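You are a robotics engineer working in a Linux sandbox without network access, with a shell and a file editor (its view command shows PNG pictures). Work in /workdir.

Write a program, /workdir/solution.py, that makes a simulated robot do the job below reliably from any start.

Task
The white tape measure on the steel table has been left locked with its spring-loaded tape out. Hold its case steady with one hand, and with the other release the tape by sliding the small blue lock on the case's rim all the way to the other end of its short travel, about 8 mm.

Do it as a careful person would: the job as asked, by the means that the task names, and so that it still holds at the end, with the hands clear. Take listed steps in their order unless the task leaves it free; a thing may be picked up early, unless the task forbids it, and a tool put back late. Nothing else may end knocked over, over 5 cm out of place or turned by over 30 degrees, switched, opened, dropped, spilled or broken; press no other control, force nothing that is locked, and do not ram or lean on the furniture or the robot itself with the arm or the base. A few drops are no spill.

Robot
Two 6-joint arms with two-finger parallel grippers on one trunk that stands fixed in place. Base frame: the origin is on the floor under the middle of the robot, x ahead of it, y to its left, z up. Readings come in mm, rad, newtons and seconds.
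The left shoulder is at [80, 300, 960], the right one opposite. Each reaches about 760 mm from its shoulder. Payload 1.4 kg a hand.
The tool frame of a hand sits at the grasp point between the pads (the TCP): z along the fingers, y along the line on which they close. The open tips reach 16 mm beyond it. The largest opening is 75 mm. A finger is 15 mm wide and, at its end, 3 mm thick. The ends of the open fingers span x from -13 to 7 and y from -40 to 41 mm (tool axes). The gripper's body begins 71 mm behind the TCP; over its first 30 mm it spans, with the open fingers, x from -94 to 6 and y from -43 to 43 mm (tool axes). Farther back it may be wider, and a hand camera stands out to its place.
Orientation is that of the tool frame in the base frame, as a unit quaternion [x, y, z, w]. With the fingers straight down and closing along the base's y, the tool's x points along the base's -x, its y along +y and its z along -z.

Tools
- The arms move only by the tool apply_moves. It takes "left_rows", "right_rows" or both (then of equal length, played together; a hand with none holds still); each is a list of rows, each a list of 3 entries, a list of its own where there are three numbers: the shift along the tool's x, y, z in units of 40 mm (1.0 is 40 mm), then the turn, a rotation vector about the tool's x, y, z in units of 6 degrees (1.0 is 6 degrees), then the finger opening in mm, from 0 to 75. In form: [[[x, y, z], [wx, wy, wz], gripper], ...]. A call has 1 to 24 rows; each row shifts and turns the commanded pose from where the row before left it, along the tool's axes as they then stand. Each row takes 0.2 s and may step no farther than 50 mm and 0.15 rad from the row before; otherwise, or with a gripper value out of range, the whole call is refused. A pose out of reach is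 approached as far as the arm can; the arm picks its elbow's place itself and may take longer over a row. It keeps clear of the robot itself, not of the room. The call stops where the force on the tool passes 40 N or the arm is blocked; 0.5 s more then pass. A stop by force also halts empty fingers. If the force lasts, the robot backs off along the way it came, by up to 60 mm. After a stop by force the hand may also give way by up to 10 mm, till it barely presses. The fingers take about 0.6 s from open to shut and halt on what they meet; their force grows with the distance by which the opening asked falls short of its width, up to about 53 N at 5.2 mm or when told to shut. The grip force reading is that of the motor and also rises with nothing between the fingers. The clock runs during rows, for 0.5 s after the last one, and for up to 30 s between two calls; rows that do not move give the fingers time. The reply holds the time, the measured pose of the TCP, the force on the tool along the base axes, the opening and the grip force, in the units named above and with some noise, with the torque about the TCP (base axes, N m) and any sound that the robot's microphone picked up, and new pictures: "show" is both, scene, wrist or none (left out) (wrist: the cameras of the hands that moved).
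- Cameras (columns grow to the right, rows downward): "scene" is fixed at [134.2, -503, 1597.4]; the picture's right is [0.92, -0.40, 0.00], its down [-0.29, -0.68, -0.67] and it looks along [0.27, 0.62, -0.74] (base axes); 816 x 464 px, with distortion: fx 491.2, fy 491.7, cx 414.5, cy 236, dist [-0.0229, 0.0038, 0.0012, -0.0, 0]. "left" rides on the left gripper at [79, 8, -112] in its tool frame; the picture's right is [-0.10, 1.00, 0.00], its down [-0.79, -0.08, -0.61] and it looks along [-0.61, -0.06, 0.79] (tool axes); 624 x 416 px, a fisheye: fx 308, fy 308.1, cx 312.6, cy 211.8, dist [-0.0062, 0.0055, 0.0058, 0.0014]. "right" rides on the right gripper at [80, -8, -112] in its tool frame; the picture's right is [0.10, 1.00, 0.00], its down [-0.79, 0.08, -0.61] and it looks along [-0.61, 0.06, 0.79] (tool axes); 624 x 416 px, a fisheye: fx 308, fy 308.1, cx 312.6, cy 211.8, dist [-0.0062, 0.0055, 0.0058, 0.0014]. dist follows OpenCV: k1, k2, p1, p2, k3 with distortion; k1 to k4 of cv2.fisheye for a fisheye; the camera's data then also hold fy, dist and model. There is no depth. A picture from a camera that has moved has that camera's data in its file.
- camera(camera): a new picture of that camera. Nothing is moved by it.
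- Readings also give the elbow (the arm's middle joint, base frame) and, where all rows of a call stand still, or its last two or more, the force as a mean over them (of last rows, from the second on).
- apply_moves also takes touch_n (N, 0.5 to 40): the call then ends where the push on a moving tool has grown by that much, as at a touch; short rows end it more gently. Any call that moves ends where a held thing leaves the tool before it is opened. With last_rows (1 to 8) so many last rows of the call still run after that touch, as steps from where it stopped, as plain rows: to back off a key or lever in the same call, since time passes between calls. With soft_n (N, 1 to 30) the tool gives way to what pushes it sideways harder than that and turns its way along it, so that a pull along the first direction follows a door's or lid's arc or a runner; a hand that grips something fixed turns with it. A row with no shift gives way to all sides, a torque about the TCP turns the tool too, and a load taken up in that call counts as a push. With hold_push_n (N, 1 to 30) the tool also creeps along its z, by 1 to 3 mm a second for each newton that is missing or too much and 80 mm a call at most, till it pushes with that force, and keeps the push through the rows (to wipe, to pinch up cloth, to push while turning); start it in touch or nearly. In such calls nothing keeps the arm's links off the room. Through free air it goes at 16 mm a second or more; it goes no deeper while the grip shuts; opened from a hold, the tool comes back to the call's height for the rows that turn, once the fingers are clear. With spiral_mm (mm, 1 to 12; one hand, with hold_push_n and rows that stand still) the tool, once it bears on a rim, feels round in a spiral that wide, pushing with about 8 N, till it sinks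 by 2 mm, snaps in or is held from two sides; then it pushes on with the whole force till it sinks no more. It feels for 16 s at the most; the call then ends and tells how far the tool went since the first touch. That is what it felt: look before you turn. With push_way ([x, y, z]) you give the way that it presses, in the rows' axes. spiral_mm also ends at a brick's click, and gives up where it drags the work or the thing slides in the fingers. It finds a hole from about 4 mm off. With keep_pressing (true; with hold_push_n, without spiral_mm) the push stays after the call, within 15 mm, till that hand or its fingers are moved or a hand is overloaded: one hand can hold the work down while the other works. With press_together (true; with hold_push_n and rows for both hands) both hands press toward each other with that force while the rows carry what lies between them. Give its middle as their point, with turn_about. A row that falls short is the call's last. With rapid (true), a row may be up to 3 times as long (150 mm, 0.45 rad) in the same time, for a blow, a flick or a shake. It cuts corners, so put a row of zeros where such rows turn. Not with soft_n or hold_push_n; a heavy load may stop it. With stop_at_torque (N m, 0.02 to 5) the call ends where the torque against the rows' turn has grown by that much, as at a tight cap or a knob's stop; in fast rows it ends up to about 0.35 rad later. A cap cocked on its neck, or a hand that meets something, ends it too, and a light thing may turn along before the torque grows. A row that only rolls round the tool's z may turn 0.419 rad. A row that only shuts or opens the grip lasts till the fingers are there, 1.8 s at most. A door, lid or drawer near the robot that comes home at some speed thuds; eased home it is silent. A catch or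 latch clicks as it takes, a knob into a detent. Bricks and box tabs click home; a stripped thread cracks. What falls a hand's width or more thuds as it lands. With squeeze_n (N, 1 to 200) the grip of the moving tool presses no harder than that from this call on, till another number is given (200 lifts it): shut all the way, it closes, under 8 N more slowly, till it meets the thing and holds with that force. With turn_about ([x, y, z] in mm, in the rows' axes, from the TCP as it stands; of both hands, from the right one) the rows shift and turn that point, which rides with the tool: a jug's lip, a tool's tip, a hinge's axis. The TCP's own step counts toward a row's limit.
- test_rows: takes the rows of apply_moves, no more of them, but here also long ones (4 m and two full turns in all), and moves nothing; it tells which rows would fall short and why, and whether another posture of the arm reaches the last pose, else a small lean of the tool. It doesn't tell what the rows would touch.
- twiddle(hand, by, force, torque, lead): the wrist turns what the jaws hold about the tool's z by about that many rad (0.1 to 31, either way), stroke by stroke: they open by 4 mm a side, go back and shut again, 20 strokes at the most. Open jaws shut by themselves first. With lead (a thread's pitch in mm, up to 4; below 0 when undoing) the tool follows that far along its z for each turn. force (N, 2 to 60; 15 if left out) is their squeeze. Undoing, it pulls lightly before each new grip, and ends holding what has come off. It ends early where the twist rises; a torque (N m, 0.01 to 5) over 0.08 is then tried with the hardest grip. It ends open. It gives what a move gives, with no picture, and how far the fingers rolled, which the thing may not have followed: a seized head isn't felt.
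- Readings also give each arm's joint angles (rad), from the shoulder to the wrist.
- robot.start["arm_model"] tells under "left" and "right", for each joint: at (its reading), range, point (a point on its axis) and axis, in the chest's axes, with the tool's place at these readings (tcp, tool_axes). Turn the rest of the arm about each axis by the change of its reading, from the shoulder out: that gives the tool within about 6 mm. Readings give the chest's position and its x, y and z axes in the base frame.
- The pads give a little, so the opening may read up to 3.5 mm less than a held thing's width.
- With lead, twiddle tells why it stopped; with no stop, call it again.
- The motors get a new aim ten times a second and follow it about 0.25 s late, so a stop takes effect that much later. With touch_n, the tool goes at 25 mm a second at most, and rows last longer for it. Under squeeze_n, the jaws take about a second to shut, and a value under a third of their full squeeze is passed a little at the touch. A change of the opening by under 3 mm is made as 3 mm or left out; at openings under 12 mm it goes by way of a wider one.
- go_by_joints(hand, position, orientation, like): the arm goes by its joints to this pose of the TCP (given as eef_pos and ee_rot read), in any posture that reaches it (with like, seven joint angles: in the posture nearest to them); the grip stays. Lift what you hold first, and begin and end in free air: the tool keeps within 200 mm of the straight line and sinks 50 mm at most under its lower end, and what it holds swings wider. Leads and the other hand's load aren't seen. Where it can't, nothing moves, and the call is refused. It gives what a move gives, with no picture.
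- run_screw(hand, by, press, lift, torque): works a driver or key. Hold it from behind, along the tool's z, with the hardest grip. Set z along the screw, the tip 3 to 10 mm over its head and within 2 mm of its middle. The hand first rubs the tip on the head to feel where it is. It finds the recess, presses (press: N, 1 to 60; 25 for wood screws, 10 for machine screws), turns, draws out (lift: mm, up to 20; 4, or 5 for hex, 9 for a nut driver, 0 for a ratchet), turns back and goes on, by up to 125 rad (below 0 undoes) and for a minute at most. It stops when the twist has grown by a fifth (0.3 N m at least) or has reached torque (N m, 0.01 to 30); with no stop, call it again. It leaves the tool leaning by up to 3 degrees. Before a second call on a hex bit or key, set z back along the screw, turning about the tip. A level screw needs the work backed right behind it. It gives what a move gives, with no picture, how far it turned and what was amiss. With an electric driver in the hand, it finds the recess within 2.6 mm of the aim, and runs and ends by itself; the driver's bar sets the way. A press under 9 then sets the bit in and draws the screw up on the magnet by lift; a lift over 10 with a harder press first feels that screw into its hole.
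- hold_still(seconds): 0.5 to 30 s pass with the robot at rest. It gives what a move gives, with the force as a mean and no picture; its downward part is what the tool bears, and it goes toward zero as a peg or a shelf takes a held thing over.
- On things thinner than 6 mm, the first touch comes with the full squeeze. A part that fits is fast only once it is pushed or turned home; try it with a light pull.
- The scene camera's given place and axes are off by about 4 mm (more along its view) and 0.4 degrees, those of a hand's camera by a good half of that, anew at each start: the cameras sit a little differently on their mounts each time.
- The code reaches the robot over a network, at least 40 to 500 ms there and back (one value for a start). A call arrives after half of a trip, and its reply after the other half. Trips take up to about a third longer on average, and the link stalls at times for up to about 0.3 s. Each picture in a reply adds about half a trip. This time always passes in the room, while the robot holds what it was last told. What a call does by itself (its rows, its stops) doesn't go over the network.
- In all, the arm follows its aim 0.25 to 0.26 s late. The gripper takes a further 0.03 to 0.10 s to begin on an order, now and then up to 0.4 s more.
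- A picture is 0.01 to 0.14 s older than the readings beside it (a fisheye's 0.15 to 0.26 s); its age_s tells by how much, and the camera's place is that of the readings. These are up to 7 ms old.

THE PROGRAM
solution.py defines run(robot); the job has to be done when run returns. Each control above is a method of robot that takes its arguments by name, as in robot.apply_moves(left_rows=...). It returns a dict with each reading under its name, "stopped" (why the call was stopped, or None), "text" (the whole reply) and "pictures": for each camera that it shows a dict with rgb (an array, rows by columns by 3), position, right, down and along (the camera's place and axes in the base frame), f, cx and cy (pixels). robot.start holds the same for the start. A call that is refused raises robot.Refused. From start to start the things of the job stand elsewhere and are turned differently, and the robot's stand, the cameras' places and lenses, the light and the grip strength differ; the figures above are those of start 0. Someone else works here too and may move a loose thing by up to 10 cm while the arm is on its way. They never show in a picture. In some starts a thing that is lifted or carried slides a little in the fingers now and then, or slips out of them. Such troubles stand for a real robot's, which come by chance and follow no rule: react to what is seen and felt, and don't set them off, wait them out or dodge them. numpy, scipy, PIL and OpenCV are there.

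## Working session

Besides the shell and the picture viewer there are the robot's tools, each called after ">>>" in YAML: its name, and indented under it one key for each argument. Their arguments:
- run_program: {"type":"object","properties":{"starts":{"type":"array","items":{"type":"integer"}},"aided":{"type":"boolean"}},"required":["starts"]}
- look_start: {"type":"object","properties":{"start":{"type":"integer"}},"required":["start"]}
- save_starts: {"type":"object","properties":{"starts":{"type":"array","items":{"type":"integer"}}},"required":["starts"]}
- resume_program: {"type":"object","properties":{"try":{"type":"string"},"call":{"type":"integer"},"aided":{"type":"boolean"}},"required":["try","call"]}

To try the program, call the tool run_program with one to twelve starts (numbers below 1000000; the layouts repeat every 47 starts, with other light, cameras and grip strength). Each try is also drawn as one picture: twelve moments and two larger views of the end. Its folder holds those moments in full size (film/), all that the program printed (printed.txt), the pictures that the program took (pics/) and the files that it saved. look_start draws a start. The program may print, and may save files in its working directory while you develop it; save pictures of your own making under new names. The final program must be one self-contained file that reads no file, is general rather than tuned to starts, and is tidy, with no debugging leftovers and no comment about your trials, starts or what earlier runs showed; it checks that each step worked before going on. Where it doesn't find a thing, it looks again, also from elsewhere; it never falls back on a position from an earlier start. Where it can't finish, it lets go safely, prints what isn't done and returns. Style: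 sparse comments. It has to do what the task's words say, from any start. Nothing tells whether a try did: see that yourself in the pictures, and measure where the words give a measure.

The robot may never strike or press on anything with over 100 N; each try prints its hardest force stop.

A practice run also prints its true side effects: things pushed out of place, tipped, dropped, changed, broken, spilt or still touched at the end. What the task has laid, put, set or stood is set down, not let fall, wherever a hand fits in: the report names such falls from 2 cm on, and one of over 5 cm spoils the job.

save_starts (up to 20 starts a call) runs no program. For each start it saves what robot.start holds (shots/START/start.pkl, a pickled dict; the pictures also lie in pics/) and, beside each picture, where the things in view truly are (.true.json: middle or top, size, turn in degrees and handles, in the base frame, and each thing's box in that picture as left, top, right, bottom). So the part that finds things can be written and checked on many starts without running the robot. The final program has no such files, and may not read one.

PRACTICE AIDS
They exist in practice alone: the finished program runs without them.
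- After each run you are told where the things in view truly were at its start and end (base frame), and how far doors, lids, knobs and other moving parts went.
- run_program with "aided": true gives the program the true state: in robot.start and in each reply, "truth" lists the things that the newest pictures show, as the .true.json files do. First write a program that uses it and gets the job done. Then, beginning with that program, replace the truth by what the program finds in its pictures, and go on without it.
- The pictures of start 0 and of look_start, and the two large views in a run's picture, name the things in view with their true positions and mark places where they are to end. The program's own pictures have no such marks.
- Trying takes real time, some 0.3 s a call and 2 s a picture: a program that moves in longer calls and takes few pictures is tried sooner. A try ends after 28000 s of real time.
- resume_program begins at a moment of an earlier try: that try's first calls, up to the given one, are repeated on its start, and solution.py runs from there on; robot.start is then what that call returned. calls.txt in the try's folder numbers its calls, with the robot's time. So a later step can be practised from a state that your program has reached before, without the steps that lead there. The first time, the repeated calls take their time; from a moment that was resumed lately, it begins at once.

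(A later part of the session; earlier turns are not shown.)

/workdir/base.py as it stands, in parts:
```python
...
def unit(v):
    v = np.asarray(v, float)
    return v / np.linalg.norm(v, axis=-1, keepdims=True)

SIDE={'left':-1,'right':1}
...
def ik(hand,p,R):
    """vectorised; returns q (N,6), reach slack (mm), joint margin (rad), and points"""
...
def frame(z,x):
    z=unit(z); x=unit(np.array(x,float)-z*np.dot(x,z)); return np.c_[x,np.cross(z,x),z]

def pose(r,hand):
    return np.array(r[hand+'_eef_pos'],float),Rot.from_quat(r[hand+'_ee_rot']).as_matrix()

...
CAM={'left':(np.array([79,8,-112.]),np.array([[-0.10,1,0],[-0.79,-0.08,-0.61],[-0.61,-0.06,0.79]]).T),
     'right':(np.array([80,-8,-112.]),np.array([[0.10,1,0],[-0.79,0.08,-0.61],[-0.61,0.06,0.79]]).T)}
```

View /workdir/view/a.png

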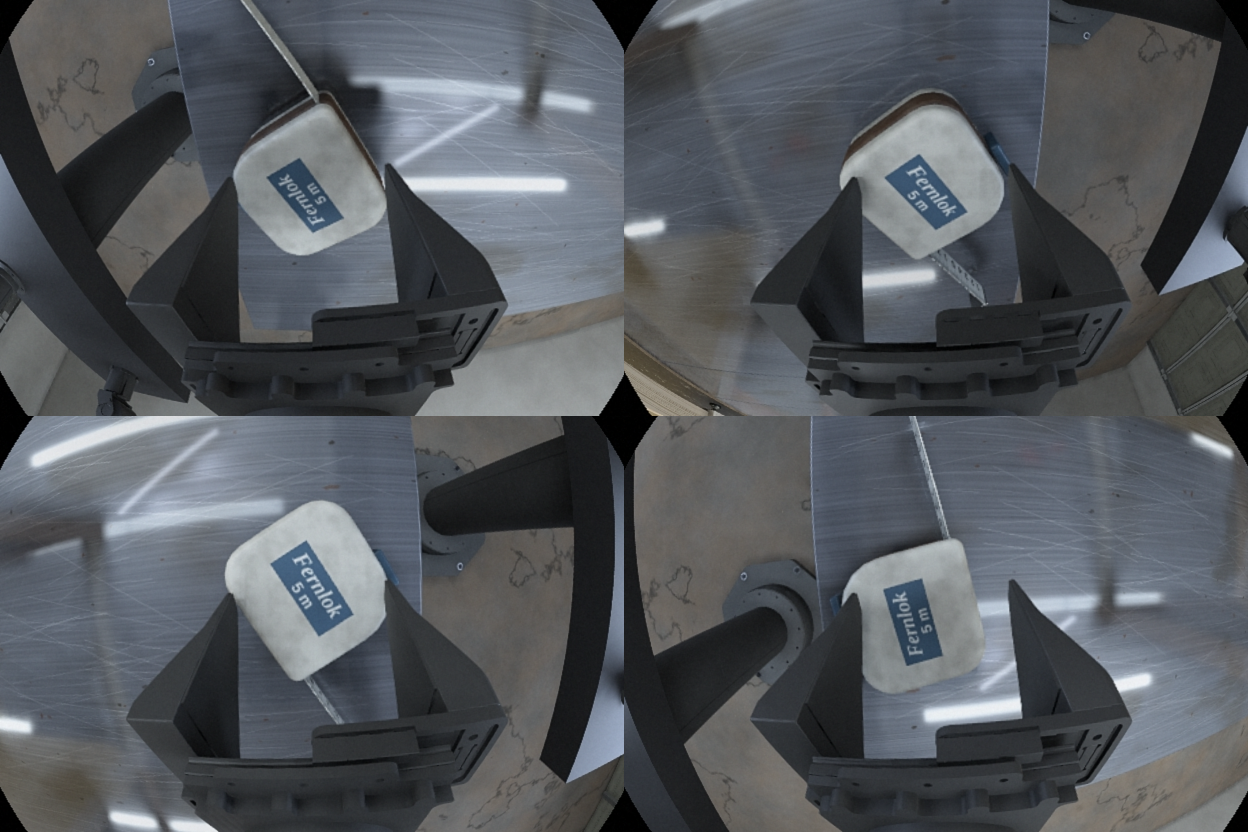

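```bash
cd /workdir; cat > e2.py <<'E'
LOG=[]
zl=unit([0.8,-0.6,0])
def lposes():
    out=[]
    for a in (0,-45,-90,45,90):
        R=frame(zl,(0,0,-1))@Rot.from_euler('z',a,degrees=True).as_matrix()
        out.append((np.array([540,20,1120.]),R))
    return out
RP=(np.array([560,-85,1120.]),frame((0.55,0.83,0),(-0.83,0.55,0)))
RP=(np.array([570,-95,1120.]),frame((0.5,0.86,-0.0),(-0.83,0.55,0)))
def cases():
    c=np.array([556,23,895.]); out=[]
    for z,x,dist in [((0.7,0.3,-0.7),(0,1,0),50),((0.7,0.3,-0.7),(0,-1,0),50),((0.5,0.8,-0.7),(1,-0.6,0),50),((0.3,0.9,-0.5),(1,0,0),50),((0.8,-0.2,-0.6),(0,1,0),50),((0.8,0.5,-0.5),(0.3,-1,0),50),((0.8,0.5,-0.8),(-1,-0.5,0),50)]:
        R=frame(z,x); p=c-R[:,2]*dist+R[:,0]*10+[0,0,15]; out.append((p,R))
    return out
def run(robot):
    def log(tag,r):
        LOG.append((tag,{k:v for k,v in r.items()})); pickle.dump(LOG,open('log.pkl','wb'))
        print(tag,r.get('t'),r.get('stopped'),*[f"{h[0]} {r.get(h+'_eef_pos')} F {r.get(h+'_contact_force')}" for h in SIDE]); return r
    r=log('start',robot.start)
    up=[[[0,0,-0.5],[0,0,0],75]]*4
    r=log('up',robot.apply_moves(left_rows=up,right_rows=up))
    def go(h,p,R):
        try:
            r=robot.go_by_joints(hand=h,position=list(map(float,p)),orientation=Rot.from_matrix(R).as_quat().tolist())
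            log('go',r)
        except robot.Refused as e: print('refused',e)
    def cam(c,tag):
        r=robot.camera(camera=c); log(tag,r); return r
    for p,R in cases():
        go('right',p+[0,0,70],R); go('right',p,R); cam('right','case'); go('right',p+[0,0,70],R)
    go('right',RP[0]+[-50,-100,0],RP[1])
    go('left',*lposes()[0])
    go('right',*RP)
    cam('scene','scene')
    for p,R in lposes():
        go('left',p,R)
        for g in (75,0):
            log('grip',robot.apply_moves(left_rows=[[[0,0,0],[0,0,0],g]]))
            cam('right','finger')
    for g in (75,50,25,0):
        log('grip',robot.apply_moves(left_rows=[[[0,0,0],[0,0,0],g]],right_rows=[[[0,0,0],[0,0,0],g]]))
        cam('left','own'); cam('right','own')
E
cat base.py e2.py > solution.py
python3 - <<'E'
from solution import *
for p,R in lposes(): print(ik('left',p,R))
print(ik('right',*RP), RP[0]+RP[1]@CAM['right'][0], CAM['right'][1].T@(RP[1].T@(lposes()[0][0]-RP[0])-CAM['right'][0]))
for p,R in cases(): print(ik('right',p,R),ik('right',p+[0,0,70],R)[1:],p+R@CAM['right'][0])
E
```

```text
(array([[ 0.48,  0.19,  1.84, -0.46,  1.41,  0.  ]]), array([155.95]), array([1.08]))
(array([[ 0.4 ,  0.23,  1.85, -0.51,  1.33,  0.79]]), array([157.79]), array([1.03]))
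(array([[ 0.37,  0.28,  1.91, -0.62,  1.3 ,  1.57]]), array([170.46]), array([0.49]))
(array([[ 0.56,  0.19,  1.89, -0.51,  1.49, -0.79]]), array([166.34]), array([1.02]))
(array([[ 0.59,  0.23,  1.98, -0.64,  1.52, -1.57]]), array([183.09]), array([0.49]))
(array([[ 0.08,  0.51,  1.58, -0.52,  0.61,  1.57]]), array([111.2]), array([0.49])) [ 444.55 -151.62 1112.  ] [   8.37 -122.08  153.31]
(array([[0.57, 0.46, 1.75, 0.11, 1.69, 1.96]]), array([140.3]), array([0.09])) (array([109.04]), array([0.09])) [ 422.26   62.15 1032.43]
(array([[ 0.71,  0.54,  1.56,  0.24,  1.79, -1.08]]), array([108.37]), array([0.98])) (array([77.02]), array([0.98])) [ 470.49 -110.12 1006.83]
(array([[ 0.48,  0.47,  1.79,  0.02,  1.15, -1.92]]), array([147.73]), array([0.14])) (array([118.15]), array([0.14])) [ 566.12 -130.44 1013.74]
(array([[ 0.36,  0.55,  1.81, -0.09,  0.81, -2.25]]), array([150.84]), array([-0.19])) (array([126.94]), array([-0.19])) [ 597.09 -131.08 1004.75]
(array([[0.8 , 0.64, 1.45, 0.45, 2.35, 2.22]]), array([91.74]), array([-0.16])) (array([63.46]), array([-0.16])) [438.24 143.02 988.32]
(array([[ 0.67,  0.45,  1.98, -0.38,  1.67, -1.39]]), array([183.95]), array([0.67])) (array([158.6]), array([0.67])) [ 481.08 -130.3   982.77]
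(array([[0.57, 0.51, 1.57, 0.19, 1.58, 0.15]]), array([109.76]), array([1.34])) (array([76.92]), array([1.08])) [399.   -69.   945.98]
```

```bash
cd /workdir; sed -i 's/^RP=(np.array(\[570,-95,1120.\])/RP=(np.array([512,-80,1120.])/; s/((0.3,0.9,-0.5),(1,0,0),50),((0.8,-0.2,-0.6),(0,1,0),50),/((0.3,0.9,-0.5),(-1,0.4,0),50),((0.8,-0.2,-0.6),(-0.3,1,-0.3),50),/' e2.py; cat base.py e2.py > solution.py
python3 - <<'E'
from solution import *
print(ik('right',*RP), RP[0]+RP[1]@CAM['right'][0], CAM['right'][1].T@(RP[1].T@(lposes()[0][0]-RP[0])-CAM['right'][0]))
for p,R in cases(): print(ik('right',p,R),ik('right',p+[0,0,70],R)[1:],p+R@CAM['right'][0])
E
```

```text
(array([[ 0.13,  0.31,  1.87, -0.61,  0.66,  1.57]]), array([162.01]), array([0.49])) [ 386.55 -136.62 1112.  ] [  2.61 -86.38 201.28]
(array([[0.57, 0.46, 1.75, 0.11, 1.69, 1.96]]), array([140.3]), array([0.09])) (array([109.04]), array([0.09])) [ 422.26   62.15 1032.43]
(array([[ 0.71,  0.54,  1.56,  0.24,  1.79, -1.08]]), array([108.37]), array([0.98])) (array([77.02]), array([0.98])) [ 470.49 -110.12 1006.83]
(array([[ 0.48,  0.47,  1.79,  0.02,  1.15, -1.92]]), array([147.73]), array([0.14])) (array([118.15]), array([0.14])) [ 566.12 -130.44 1013.74]
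(array([[0.27, 0.74, 1.46, 0.13, 0.75, 0.99]]), array([92.52]), array([0.71])) (array([70.66]), array([0.71])) [424.31 -86.89 980.64]
(array([[0.79, 0.66, 1.38, 0.5 , 2.34, 1.8 ]]), array([81.2]), array([0.26])) (array([52.02]), array([0.26])) [415.49 132.62 961.46]
(array([[ 0.67,  0.45,  1.98, -0.38,  1.67, -1.39]]), array([183.95]), array([0.67])) (array([158.6]), array([0.67])) [ 481.08 -130.3   982.77]
(array([[0.57, 0.51, 1.57, 0.19, 1.58, 0.15]]), array([109.76]), array([1.34])) (array([76.92]), array([1.08])) [399.   -69.   945.98]
```

>>> run_program:
  starts: [2]
  aided: true

```text
start 2: the program ran to its end; ended at 56 s after 70 calls; force stops 0; side effects: none; picture: runs/006_start2/film.png
truly, at the start (base frame, mm): second tape measure middle [556.0, 23.0, 885.0], turned -63.0 degrees; second tape lock slider middle [600.0, 29.0, 885.0], slid to 8.0 (shut 0.0, open 8.0); second tape hook middle [576.0, -93.0, 885.0], slid to 90.5 (shut 0.0, open 275.0); second fourth tape length middle [548.0, -33.0, 885.0], slid to 35.5 (shut 0.0, open 220.0)
truly, at the end (base frame, mm): second tape measure middle [556.0, 23.0, 885.0], turned -63.0 degrees; second tape lock slider middle [600.0, 29.0, 885.0], slid to 8.0 (shut 0.0, open 8.0); second first tape length middle [532.0, -2.0, 885.0], slid to -0.0 (shut 0.0, open 55.0); second fourth tape length middle [548.0, -33.0, 885.0], slid to 35.5 (shut 0.0, open 220.0); second tape hook middle [576.0, -93.0, 885.0], slid to 90.5 (shut 0.0, open 275.0)
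truly, parts that move: second tape lock slider slides from 0 (shut) to 8 (open) mm: 8 at the start, 8 to 8 on the way, 8 at the end; second tape hook slides from 0 (shut) to 275 (open) mm: 90.5 at the start, 90.5 to 90.5 on the way, 90.5 at the end; second fourth tape length slides from 0 (shut) to 220 (open) mm: 35.5 at the start, 35.5 to 35.5 on the way, 35.5 at the end; second first tape length slides from 0 (shut) to 55 (open) mm: -0 at the start, -0 to -0 on the way, -0 at the end
 F None
grip 33.6 None l [542.3, 20.4, 1117.0] F [0.0, -0.1, -1.6] r [508.5, -80.5, 1121.9] F [-4.5, -1.1, 0.0]
finger None None l None F None r None F None
go 34.9 None l [538.9, 19.5, 1127.0] F [-0.6, -1.1, 3.5] r [508.5, -80.5, 1121.9] F [-4.2, -1.5, 0.1]
grip 36.1 None l [538.8, 19.3, 1126.4] F [0.6, -0.7, 2.1] r [508.5, -80.5, 1122.0] F [-4.5, -0.9, 0.1]
finger None None l None F None r None F None
grip 37.7 None l [538.9, 19.5, 1126.2] F [0.9, -0.4, 1.6] r [508.6, -80.5, 1122.1] F [-3.2, -0.1, -0.1]
finger None None l None F None r None F None
go 39.0 None l [538.4, 18.9, 1126.3] F [2.3, -1.9, 1.9] r [508.7, -80.5, 1122.1] F [-3.3, -0.3, 0.1]
grip 40.2 None l [538.7, 19.3, 1125.9] F [0.1, -0.8, 1.6] r [508.7, -80.5, 1122.1] F [-3.0, -1.0, -0.3]
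finger None None l None F None r None F None
grip 41.6 None l [538.7, 19.2, 1125.6] F [-0.2, -0.3, 1.1] r [508.7, -80.5, 1122.2] F [-4.4, -0.9, 0.1]
finger None None l None F None r None F None
go 43.4 None l [541.7, 21.1, 1110.2] F [0.0, 0.0, -2.3] r [508.8, -80.5, 1122.2] F [-2.1, -1.0, -0.8]
grip 45.0 None l [542.1, 21.5, 1110.4] F [0.1, 0.6, 0.5] r [508.8, -80.5, 1122.3] F [-3.9, -0.6, -0.8]
finger None None l None F None r None F None
grip 46.5 None l [542.2, 21.7, 1110.4] F [0.2, -0.6, -0.9] r [508.9, -80.5, 1122.3] F [-3.6, -0.2, -0.2]
finger None None l None F None r None F None
go 47.7 None l [540.2, 21.4, 1126.5] F [0.2, 0.4, 0.6] r [508.9, -80.5, 1122.3] F [-2.8, -0.1, 0.1]
grip 49.0 None l [540.1, 21.3, 1126.0] F [1.3, -0.2, 1.7] r [508.9, -80.5, 1122.4] F [-3.4, -0.7, -0.8]
finger None None l None F None r None F None
grip 50.4 None l [540.0, 21.5, 1125.9] F [0.3, -0.8, 0.6] r [509.0, -80.4, 1122.4] F [-3.7, -1.3, 0.0]
finger None None l None F None r None F None
grip 51.9 None l [540.0, 21.4, 1125.8] F [0.0, 0.4, 1.0] r [509.0, -80.4, 1122.4] F [-2.8, -1.8, -0.5]
own None None l None F None r None F None
own None None l None F None r None F None
grip 53.3 None l [539.9, 21.5, 1125.7] F [0.0, 0.6, 2.4] r [509.6, -80.4, 1121.6] F [-4.1, -0.7, -0.8]
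own None None l None F None r None F None
own None None l None F None r None F None
grip 54.7 None l [539.9, 21.4, 1125.5] F [0.0, -0.3, 1.5] r [509.7, -80.3, 1121.5] F [-3.7, -0.4, 0.1]
own None None l None F None r None F None
own None None l None F None r None F None
grip 56.1 None l [539.9, 21.4, 1125.4] F [0.5, 0.2, 0.6] r [509.7, -80.2, 1121.5] F [-4.9, -1.2, -0.4]
own None None l None F None r None F None
own None None l None F None r None F None
```

```bash
cd /workdir; python3 - <<'E'
from base import *
L=pickle.load(open('runs/006_start2/log.pkl','rb'))
F=[r['pictures']['right']['rgb'] for t,r in L if t=='finger']
T=[cv2.resize(cv2.convertScaleAbs(f[0:210,190:470,::-1],alpha=1.6),None,fx=2,fy=2,interpolation=cv2.INTER_CUBIC) for f in F]
T=[T[i] for i in (0,1,3,4,5,7,8,9)]+[T[2]]
cv2.imwrite('view/a.png',np.vstack([np.hstack(T[i*3:i*3+3]) for i in range(3)]))
C=[r['pictures']['right']['rgb'][30:330,130:480,::-1] for t,r in L if t=='case']
C.append(C[0]*0)
cv2.imwrite('view/b.png',np.vstack([np.hstack(C[:4]),np.hstack(C[4:])]))
E
```

```text
(no output)
```

View /workdir/view/a.png

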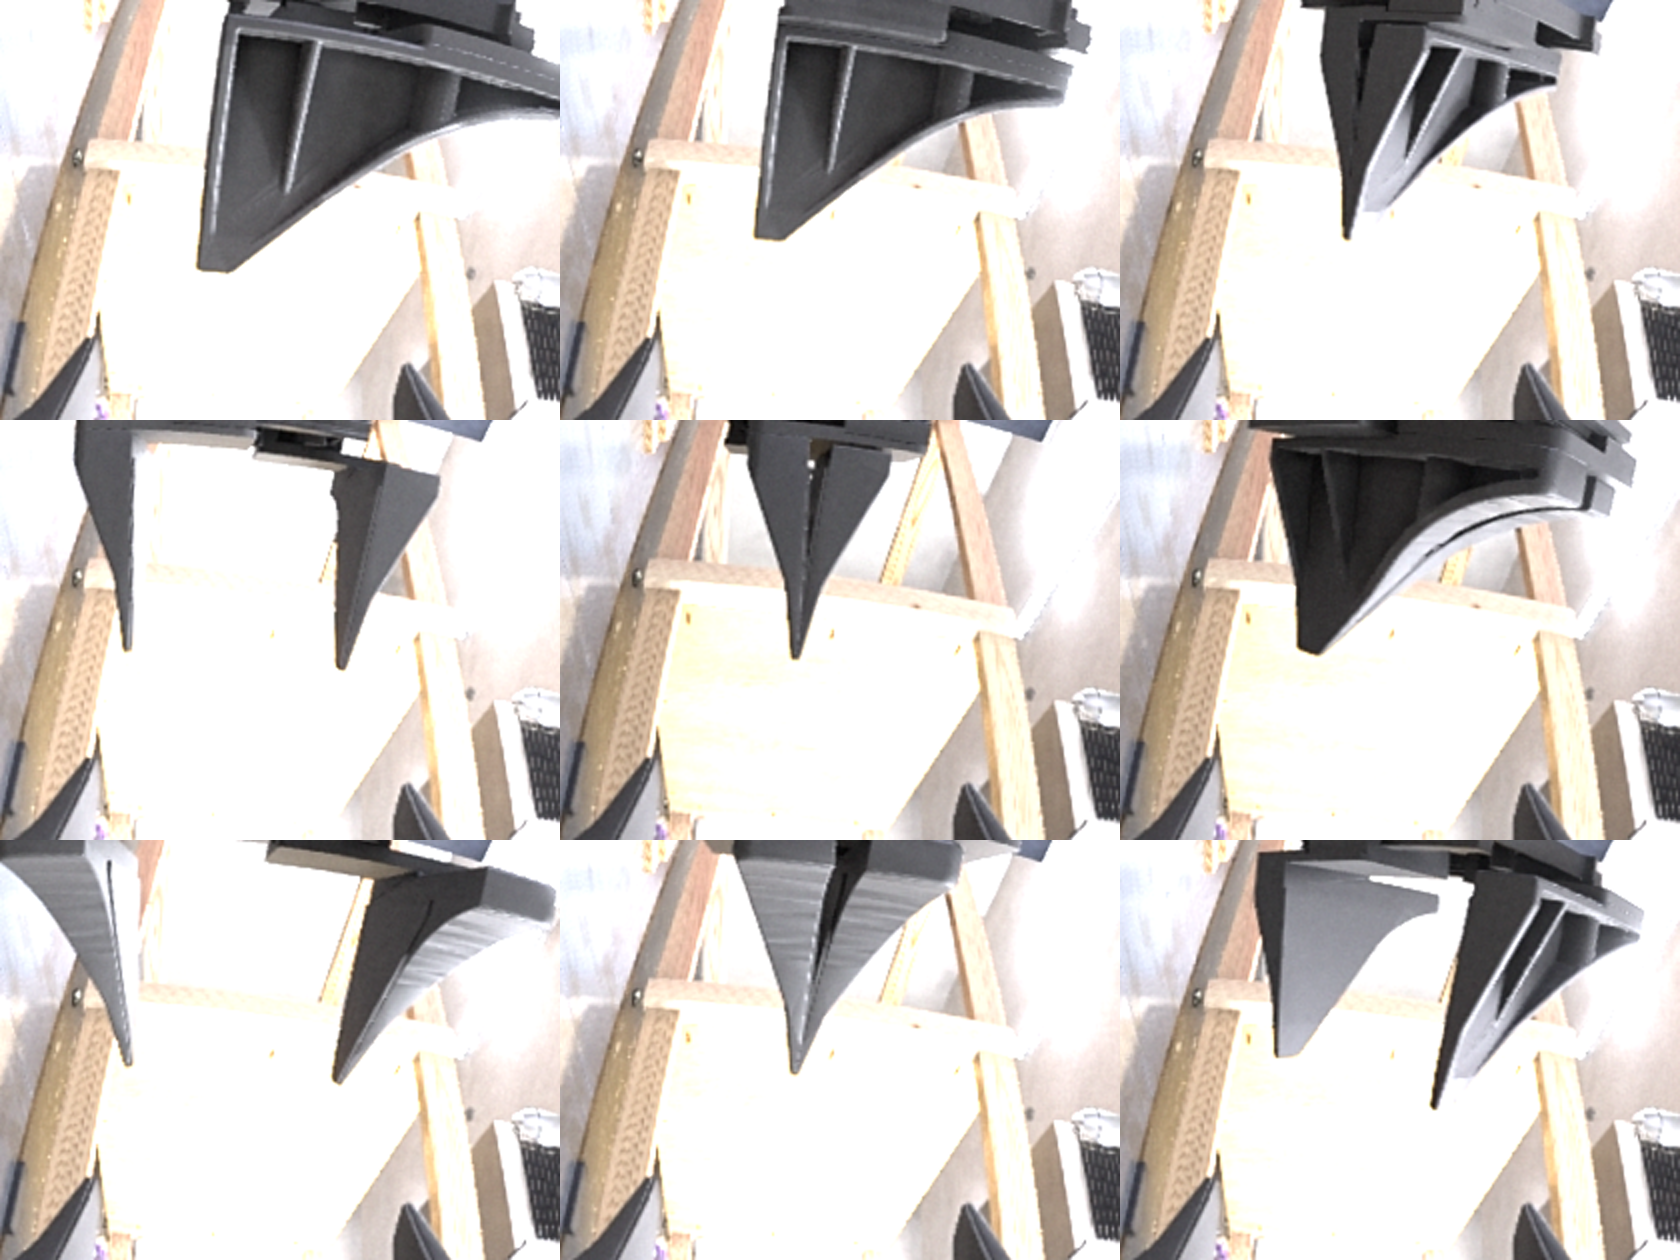

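View /workdir/view/b.png

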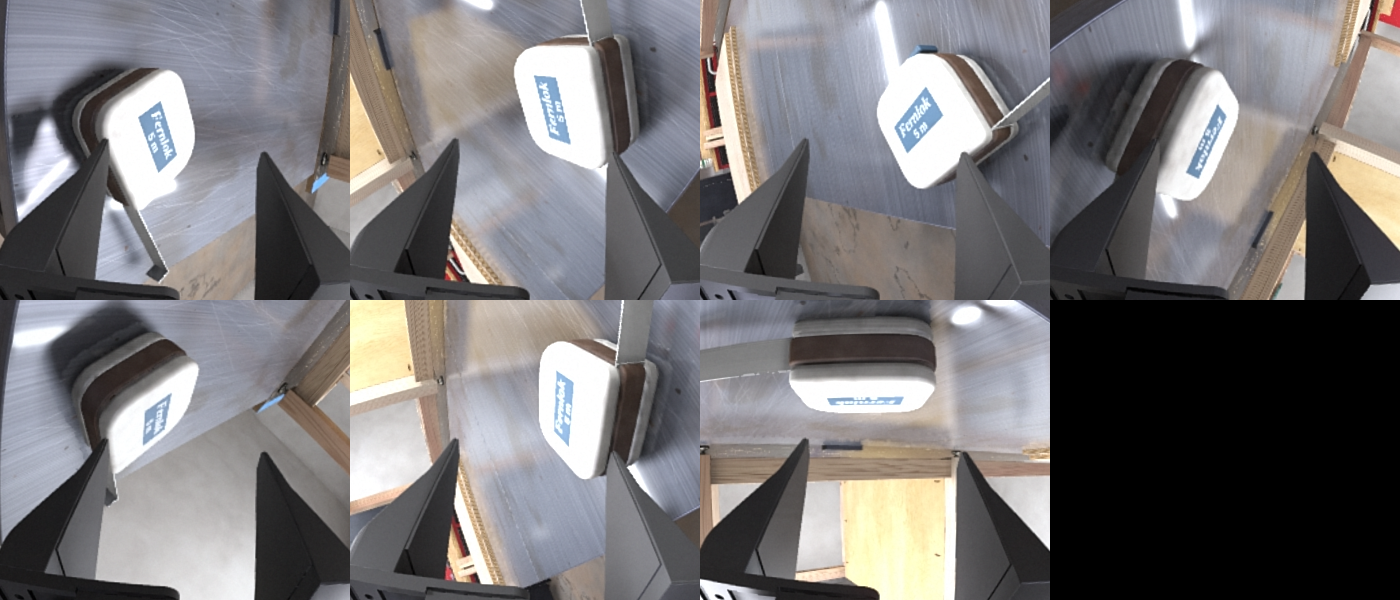

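```bash
cd /workdir; cat >> base.py <<'E'

def cam_axes(c):
    U,_,V=np.linalg.svd(np.c_[c['right'],c['down'],c['along']]); return U@V
def proj_cam(c,P):
    k=c['dist']
    if c['model']=='fisheye':
        r=np.hypot(P[...,0],P[...,1])+1e-9; t=np.arctan2(r,P[...,2]); t2=t*t
        s=t*(1+t2*(k[0]+t2*(k[1]+t2*(k[2]+t2*k[3]))))/r
        x,y=P[...,0]*s,P[...,1]*s
    else:
        a,b=P[...,0]/P[...,2],P[...,1]/P[...,2]; r2=a*a+b*b
        s=1+r2*(k[0]+r2*(k[1]+r2*k[4]))
        x=a*s+2*k[2]*a*b+k[3]*(r2+2*a*a); y=b*s+k[2]*(r2+2*b*b)+2*k[3]*a*b
    return np.stack([x*c['f']+c['cx'],y*c['fy']+c['cy']],-1)
def proj(c,P): return proj_cam(c,(np.asarray(P,float)-c['position'])@cam_axes(c))
def ray_cam(c,uv):
    uv=np.asarray(uv,float).reshape(-1,1,2); K=np.array([[c['f'],0,c['cx']],[0,c['fy'],c['cy']],[0,0,1.]])
    f=cv2.fisheye.undistortPoints if c['model']=='fisheye' else cv2.undistortPoints
    n=f(uv,K,np.array(c['dist'],float)).reshape(-1,2)
    return unit(np.c_[n,np.ones(len(n))])
def sample(img,uv):
    return cv2.remap(img,uv[...,0].astype(np.float32),uv[...,1].astype(np.float32),cv2.INTER_CUBIC)
E
python3 - <<'E'
from base import *
L=pickle.load(open('runs/006_start2/log.pkl','rb'))
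F=[(L[i-1][1],r['pictures']['right']) for i,(t,r) in enumerate(L) if t=='finger']
def rect(i,ax):
    r,c=F[i]; p,R=pose(r,'left'); S=6
    a,z=np.meshgrid(np.arange(-100 if ax==0 else -50,30 if ax==0 else 50,1/S),np.arange(-85,30,1/S))
    P=np.zeros(a.shape+(3,)); P[...,ax]=a; P[...,2]=z
    if ax==1: P[...,0]=5
    im=cv2.convertScaleAbs(sample(c['rgb'],proj(c,P@R.T+p))[:,:,::-1],alpha=1.3).copy()
    for v in range(-100,60,10):
        x=int((v-a[0,0])*S); y=int((v-z[0,0])*S)
        cv2.line(im,(x,0),(x,999),(0,0,255) if v==0 else (0,200,0),1); cv2.line(im,(0,y),(999,y),(0,0,255) if v==0 else (0,200,0),1)
    return im
cv2.imwrite('view/a.png',np.hstack([rect(1,0),rect(5,1)]))
O=[r['pictures'] for t,r in L if t=='own']
print([ (r['left_gripper_width'],r['right_gripper_width']) for t,r in L if t=='grip'][-4:])
T=[cv2.resize(list(o.values())[0]['rgb'][140:240,210:410,::-1],None,fx=4,fy=4,interpolation=cv2.INTER_CUBIC) for o in O]
cv2.imwrite('view/b.png',np.vstack([np.hstack(T[i*2:i*2+2]) for i in (0,2,3)]))
E
```

```text
[(74.6, 75.0), (49.6, 50.0), (24.7, 25.0), (0.0, 0.0)]
```

View /workdir/view/a.png

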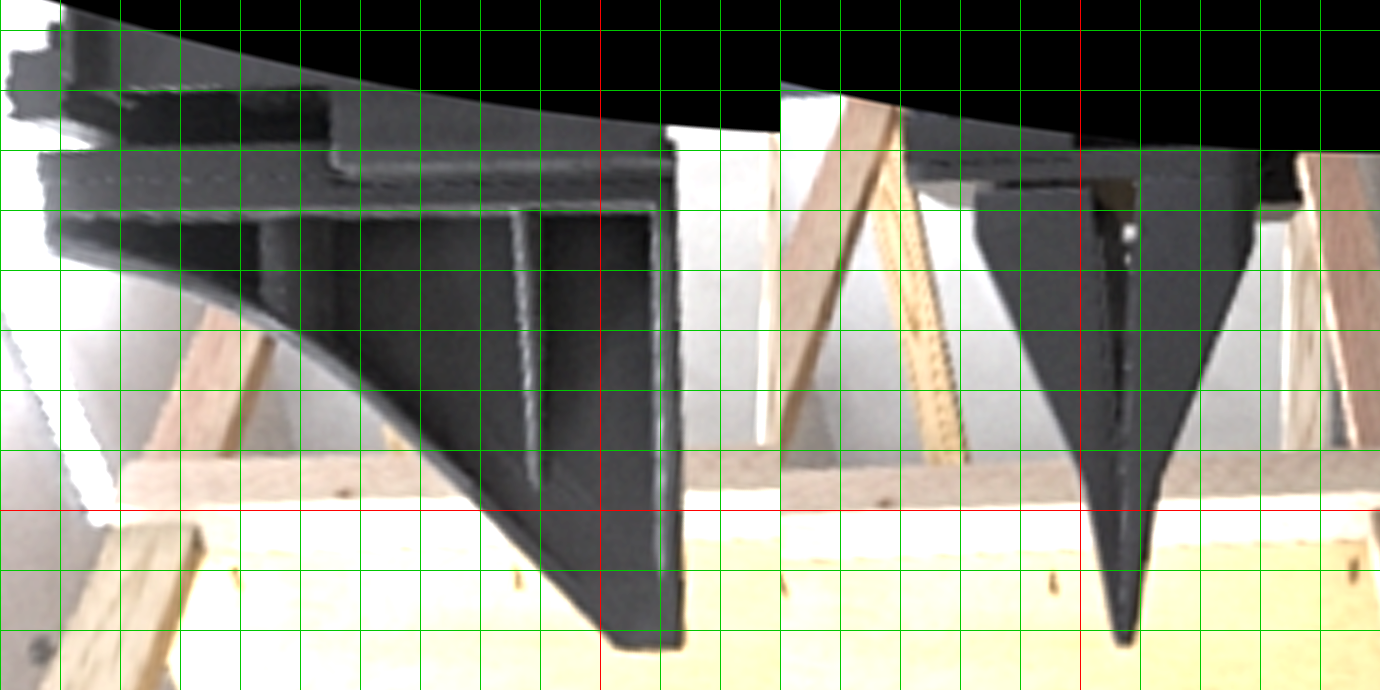

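View /workdir/view/b.png

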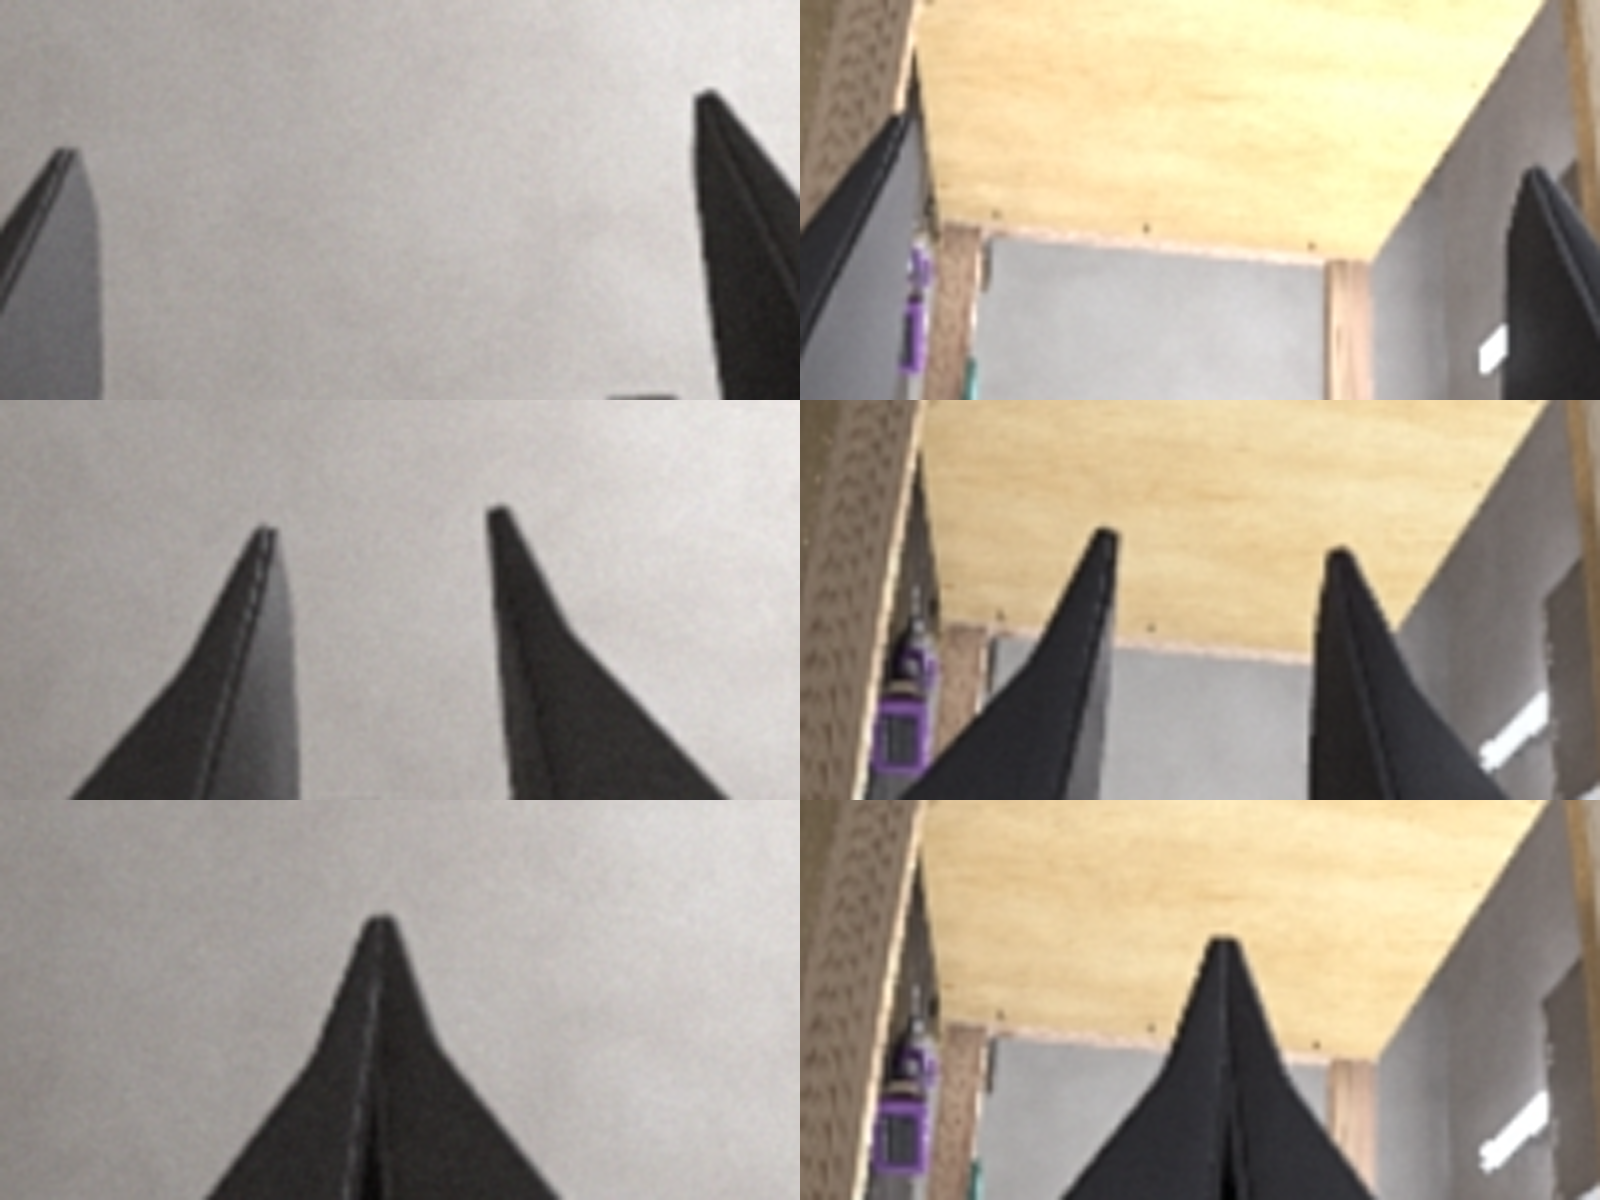

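```bash
cd /workdir; python3 - <<'E'
from base import *
import json
L=pickle.load(open('runs/005_start0/log.pkl','rb'))
V=[(r['pictures']['left'],[493,166,885],120) for t,r in L if t=='case'][2:5]
for s in (1,7,12,13,2):
    d=pickle.load(open(f'shots/{s}/start.pkl','rb'))
    t=[t for t in json.load(open(f'shots/{s}/pics/000_scene.true.json'))['things'] if t['name'].endswith('measure')][0]
    V.append((d['pictures']['scene'],t['centre'],t['yaw']))
T=[]
for c,ce,yaw in V:
    S=3; x,y=np.meshgrid(np.arange(-70,70,1/S),-np.arange(-70,70,1/S))
    P=np.stack([x,y,0*x+20],-1)@Rot.from_euler('z',yaw,degrees=True).as_matrix().T+ce
    im=sample(c['rgb'],proj(c,P))[:,:,::-1].copy()
    for v in range(-70,70,10):
        k=int((v+70)*S); 
        for u in range(0,420,30): cv2.circle(im,(k,u),1,(0,0,255),-1)
    cv2.circle(im,(210,210),3,(0,255,0),-1)
    T.append(im)
cv2.imwrite('view/a.png',np.vstack([np.hstack(T[:4]),np.hstack(T[4:])]))
E
```

```text
(no output)
```

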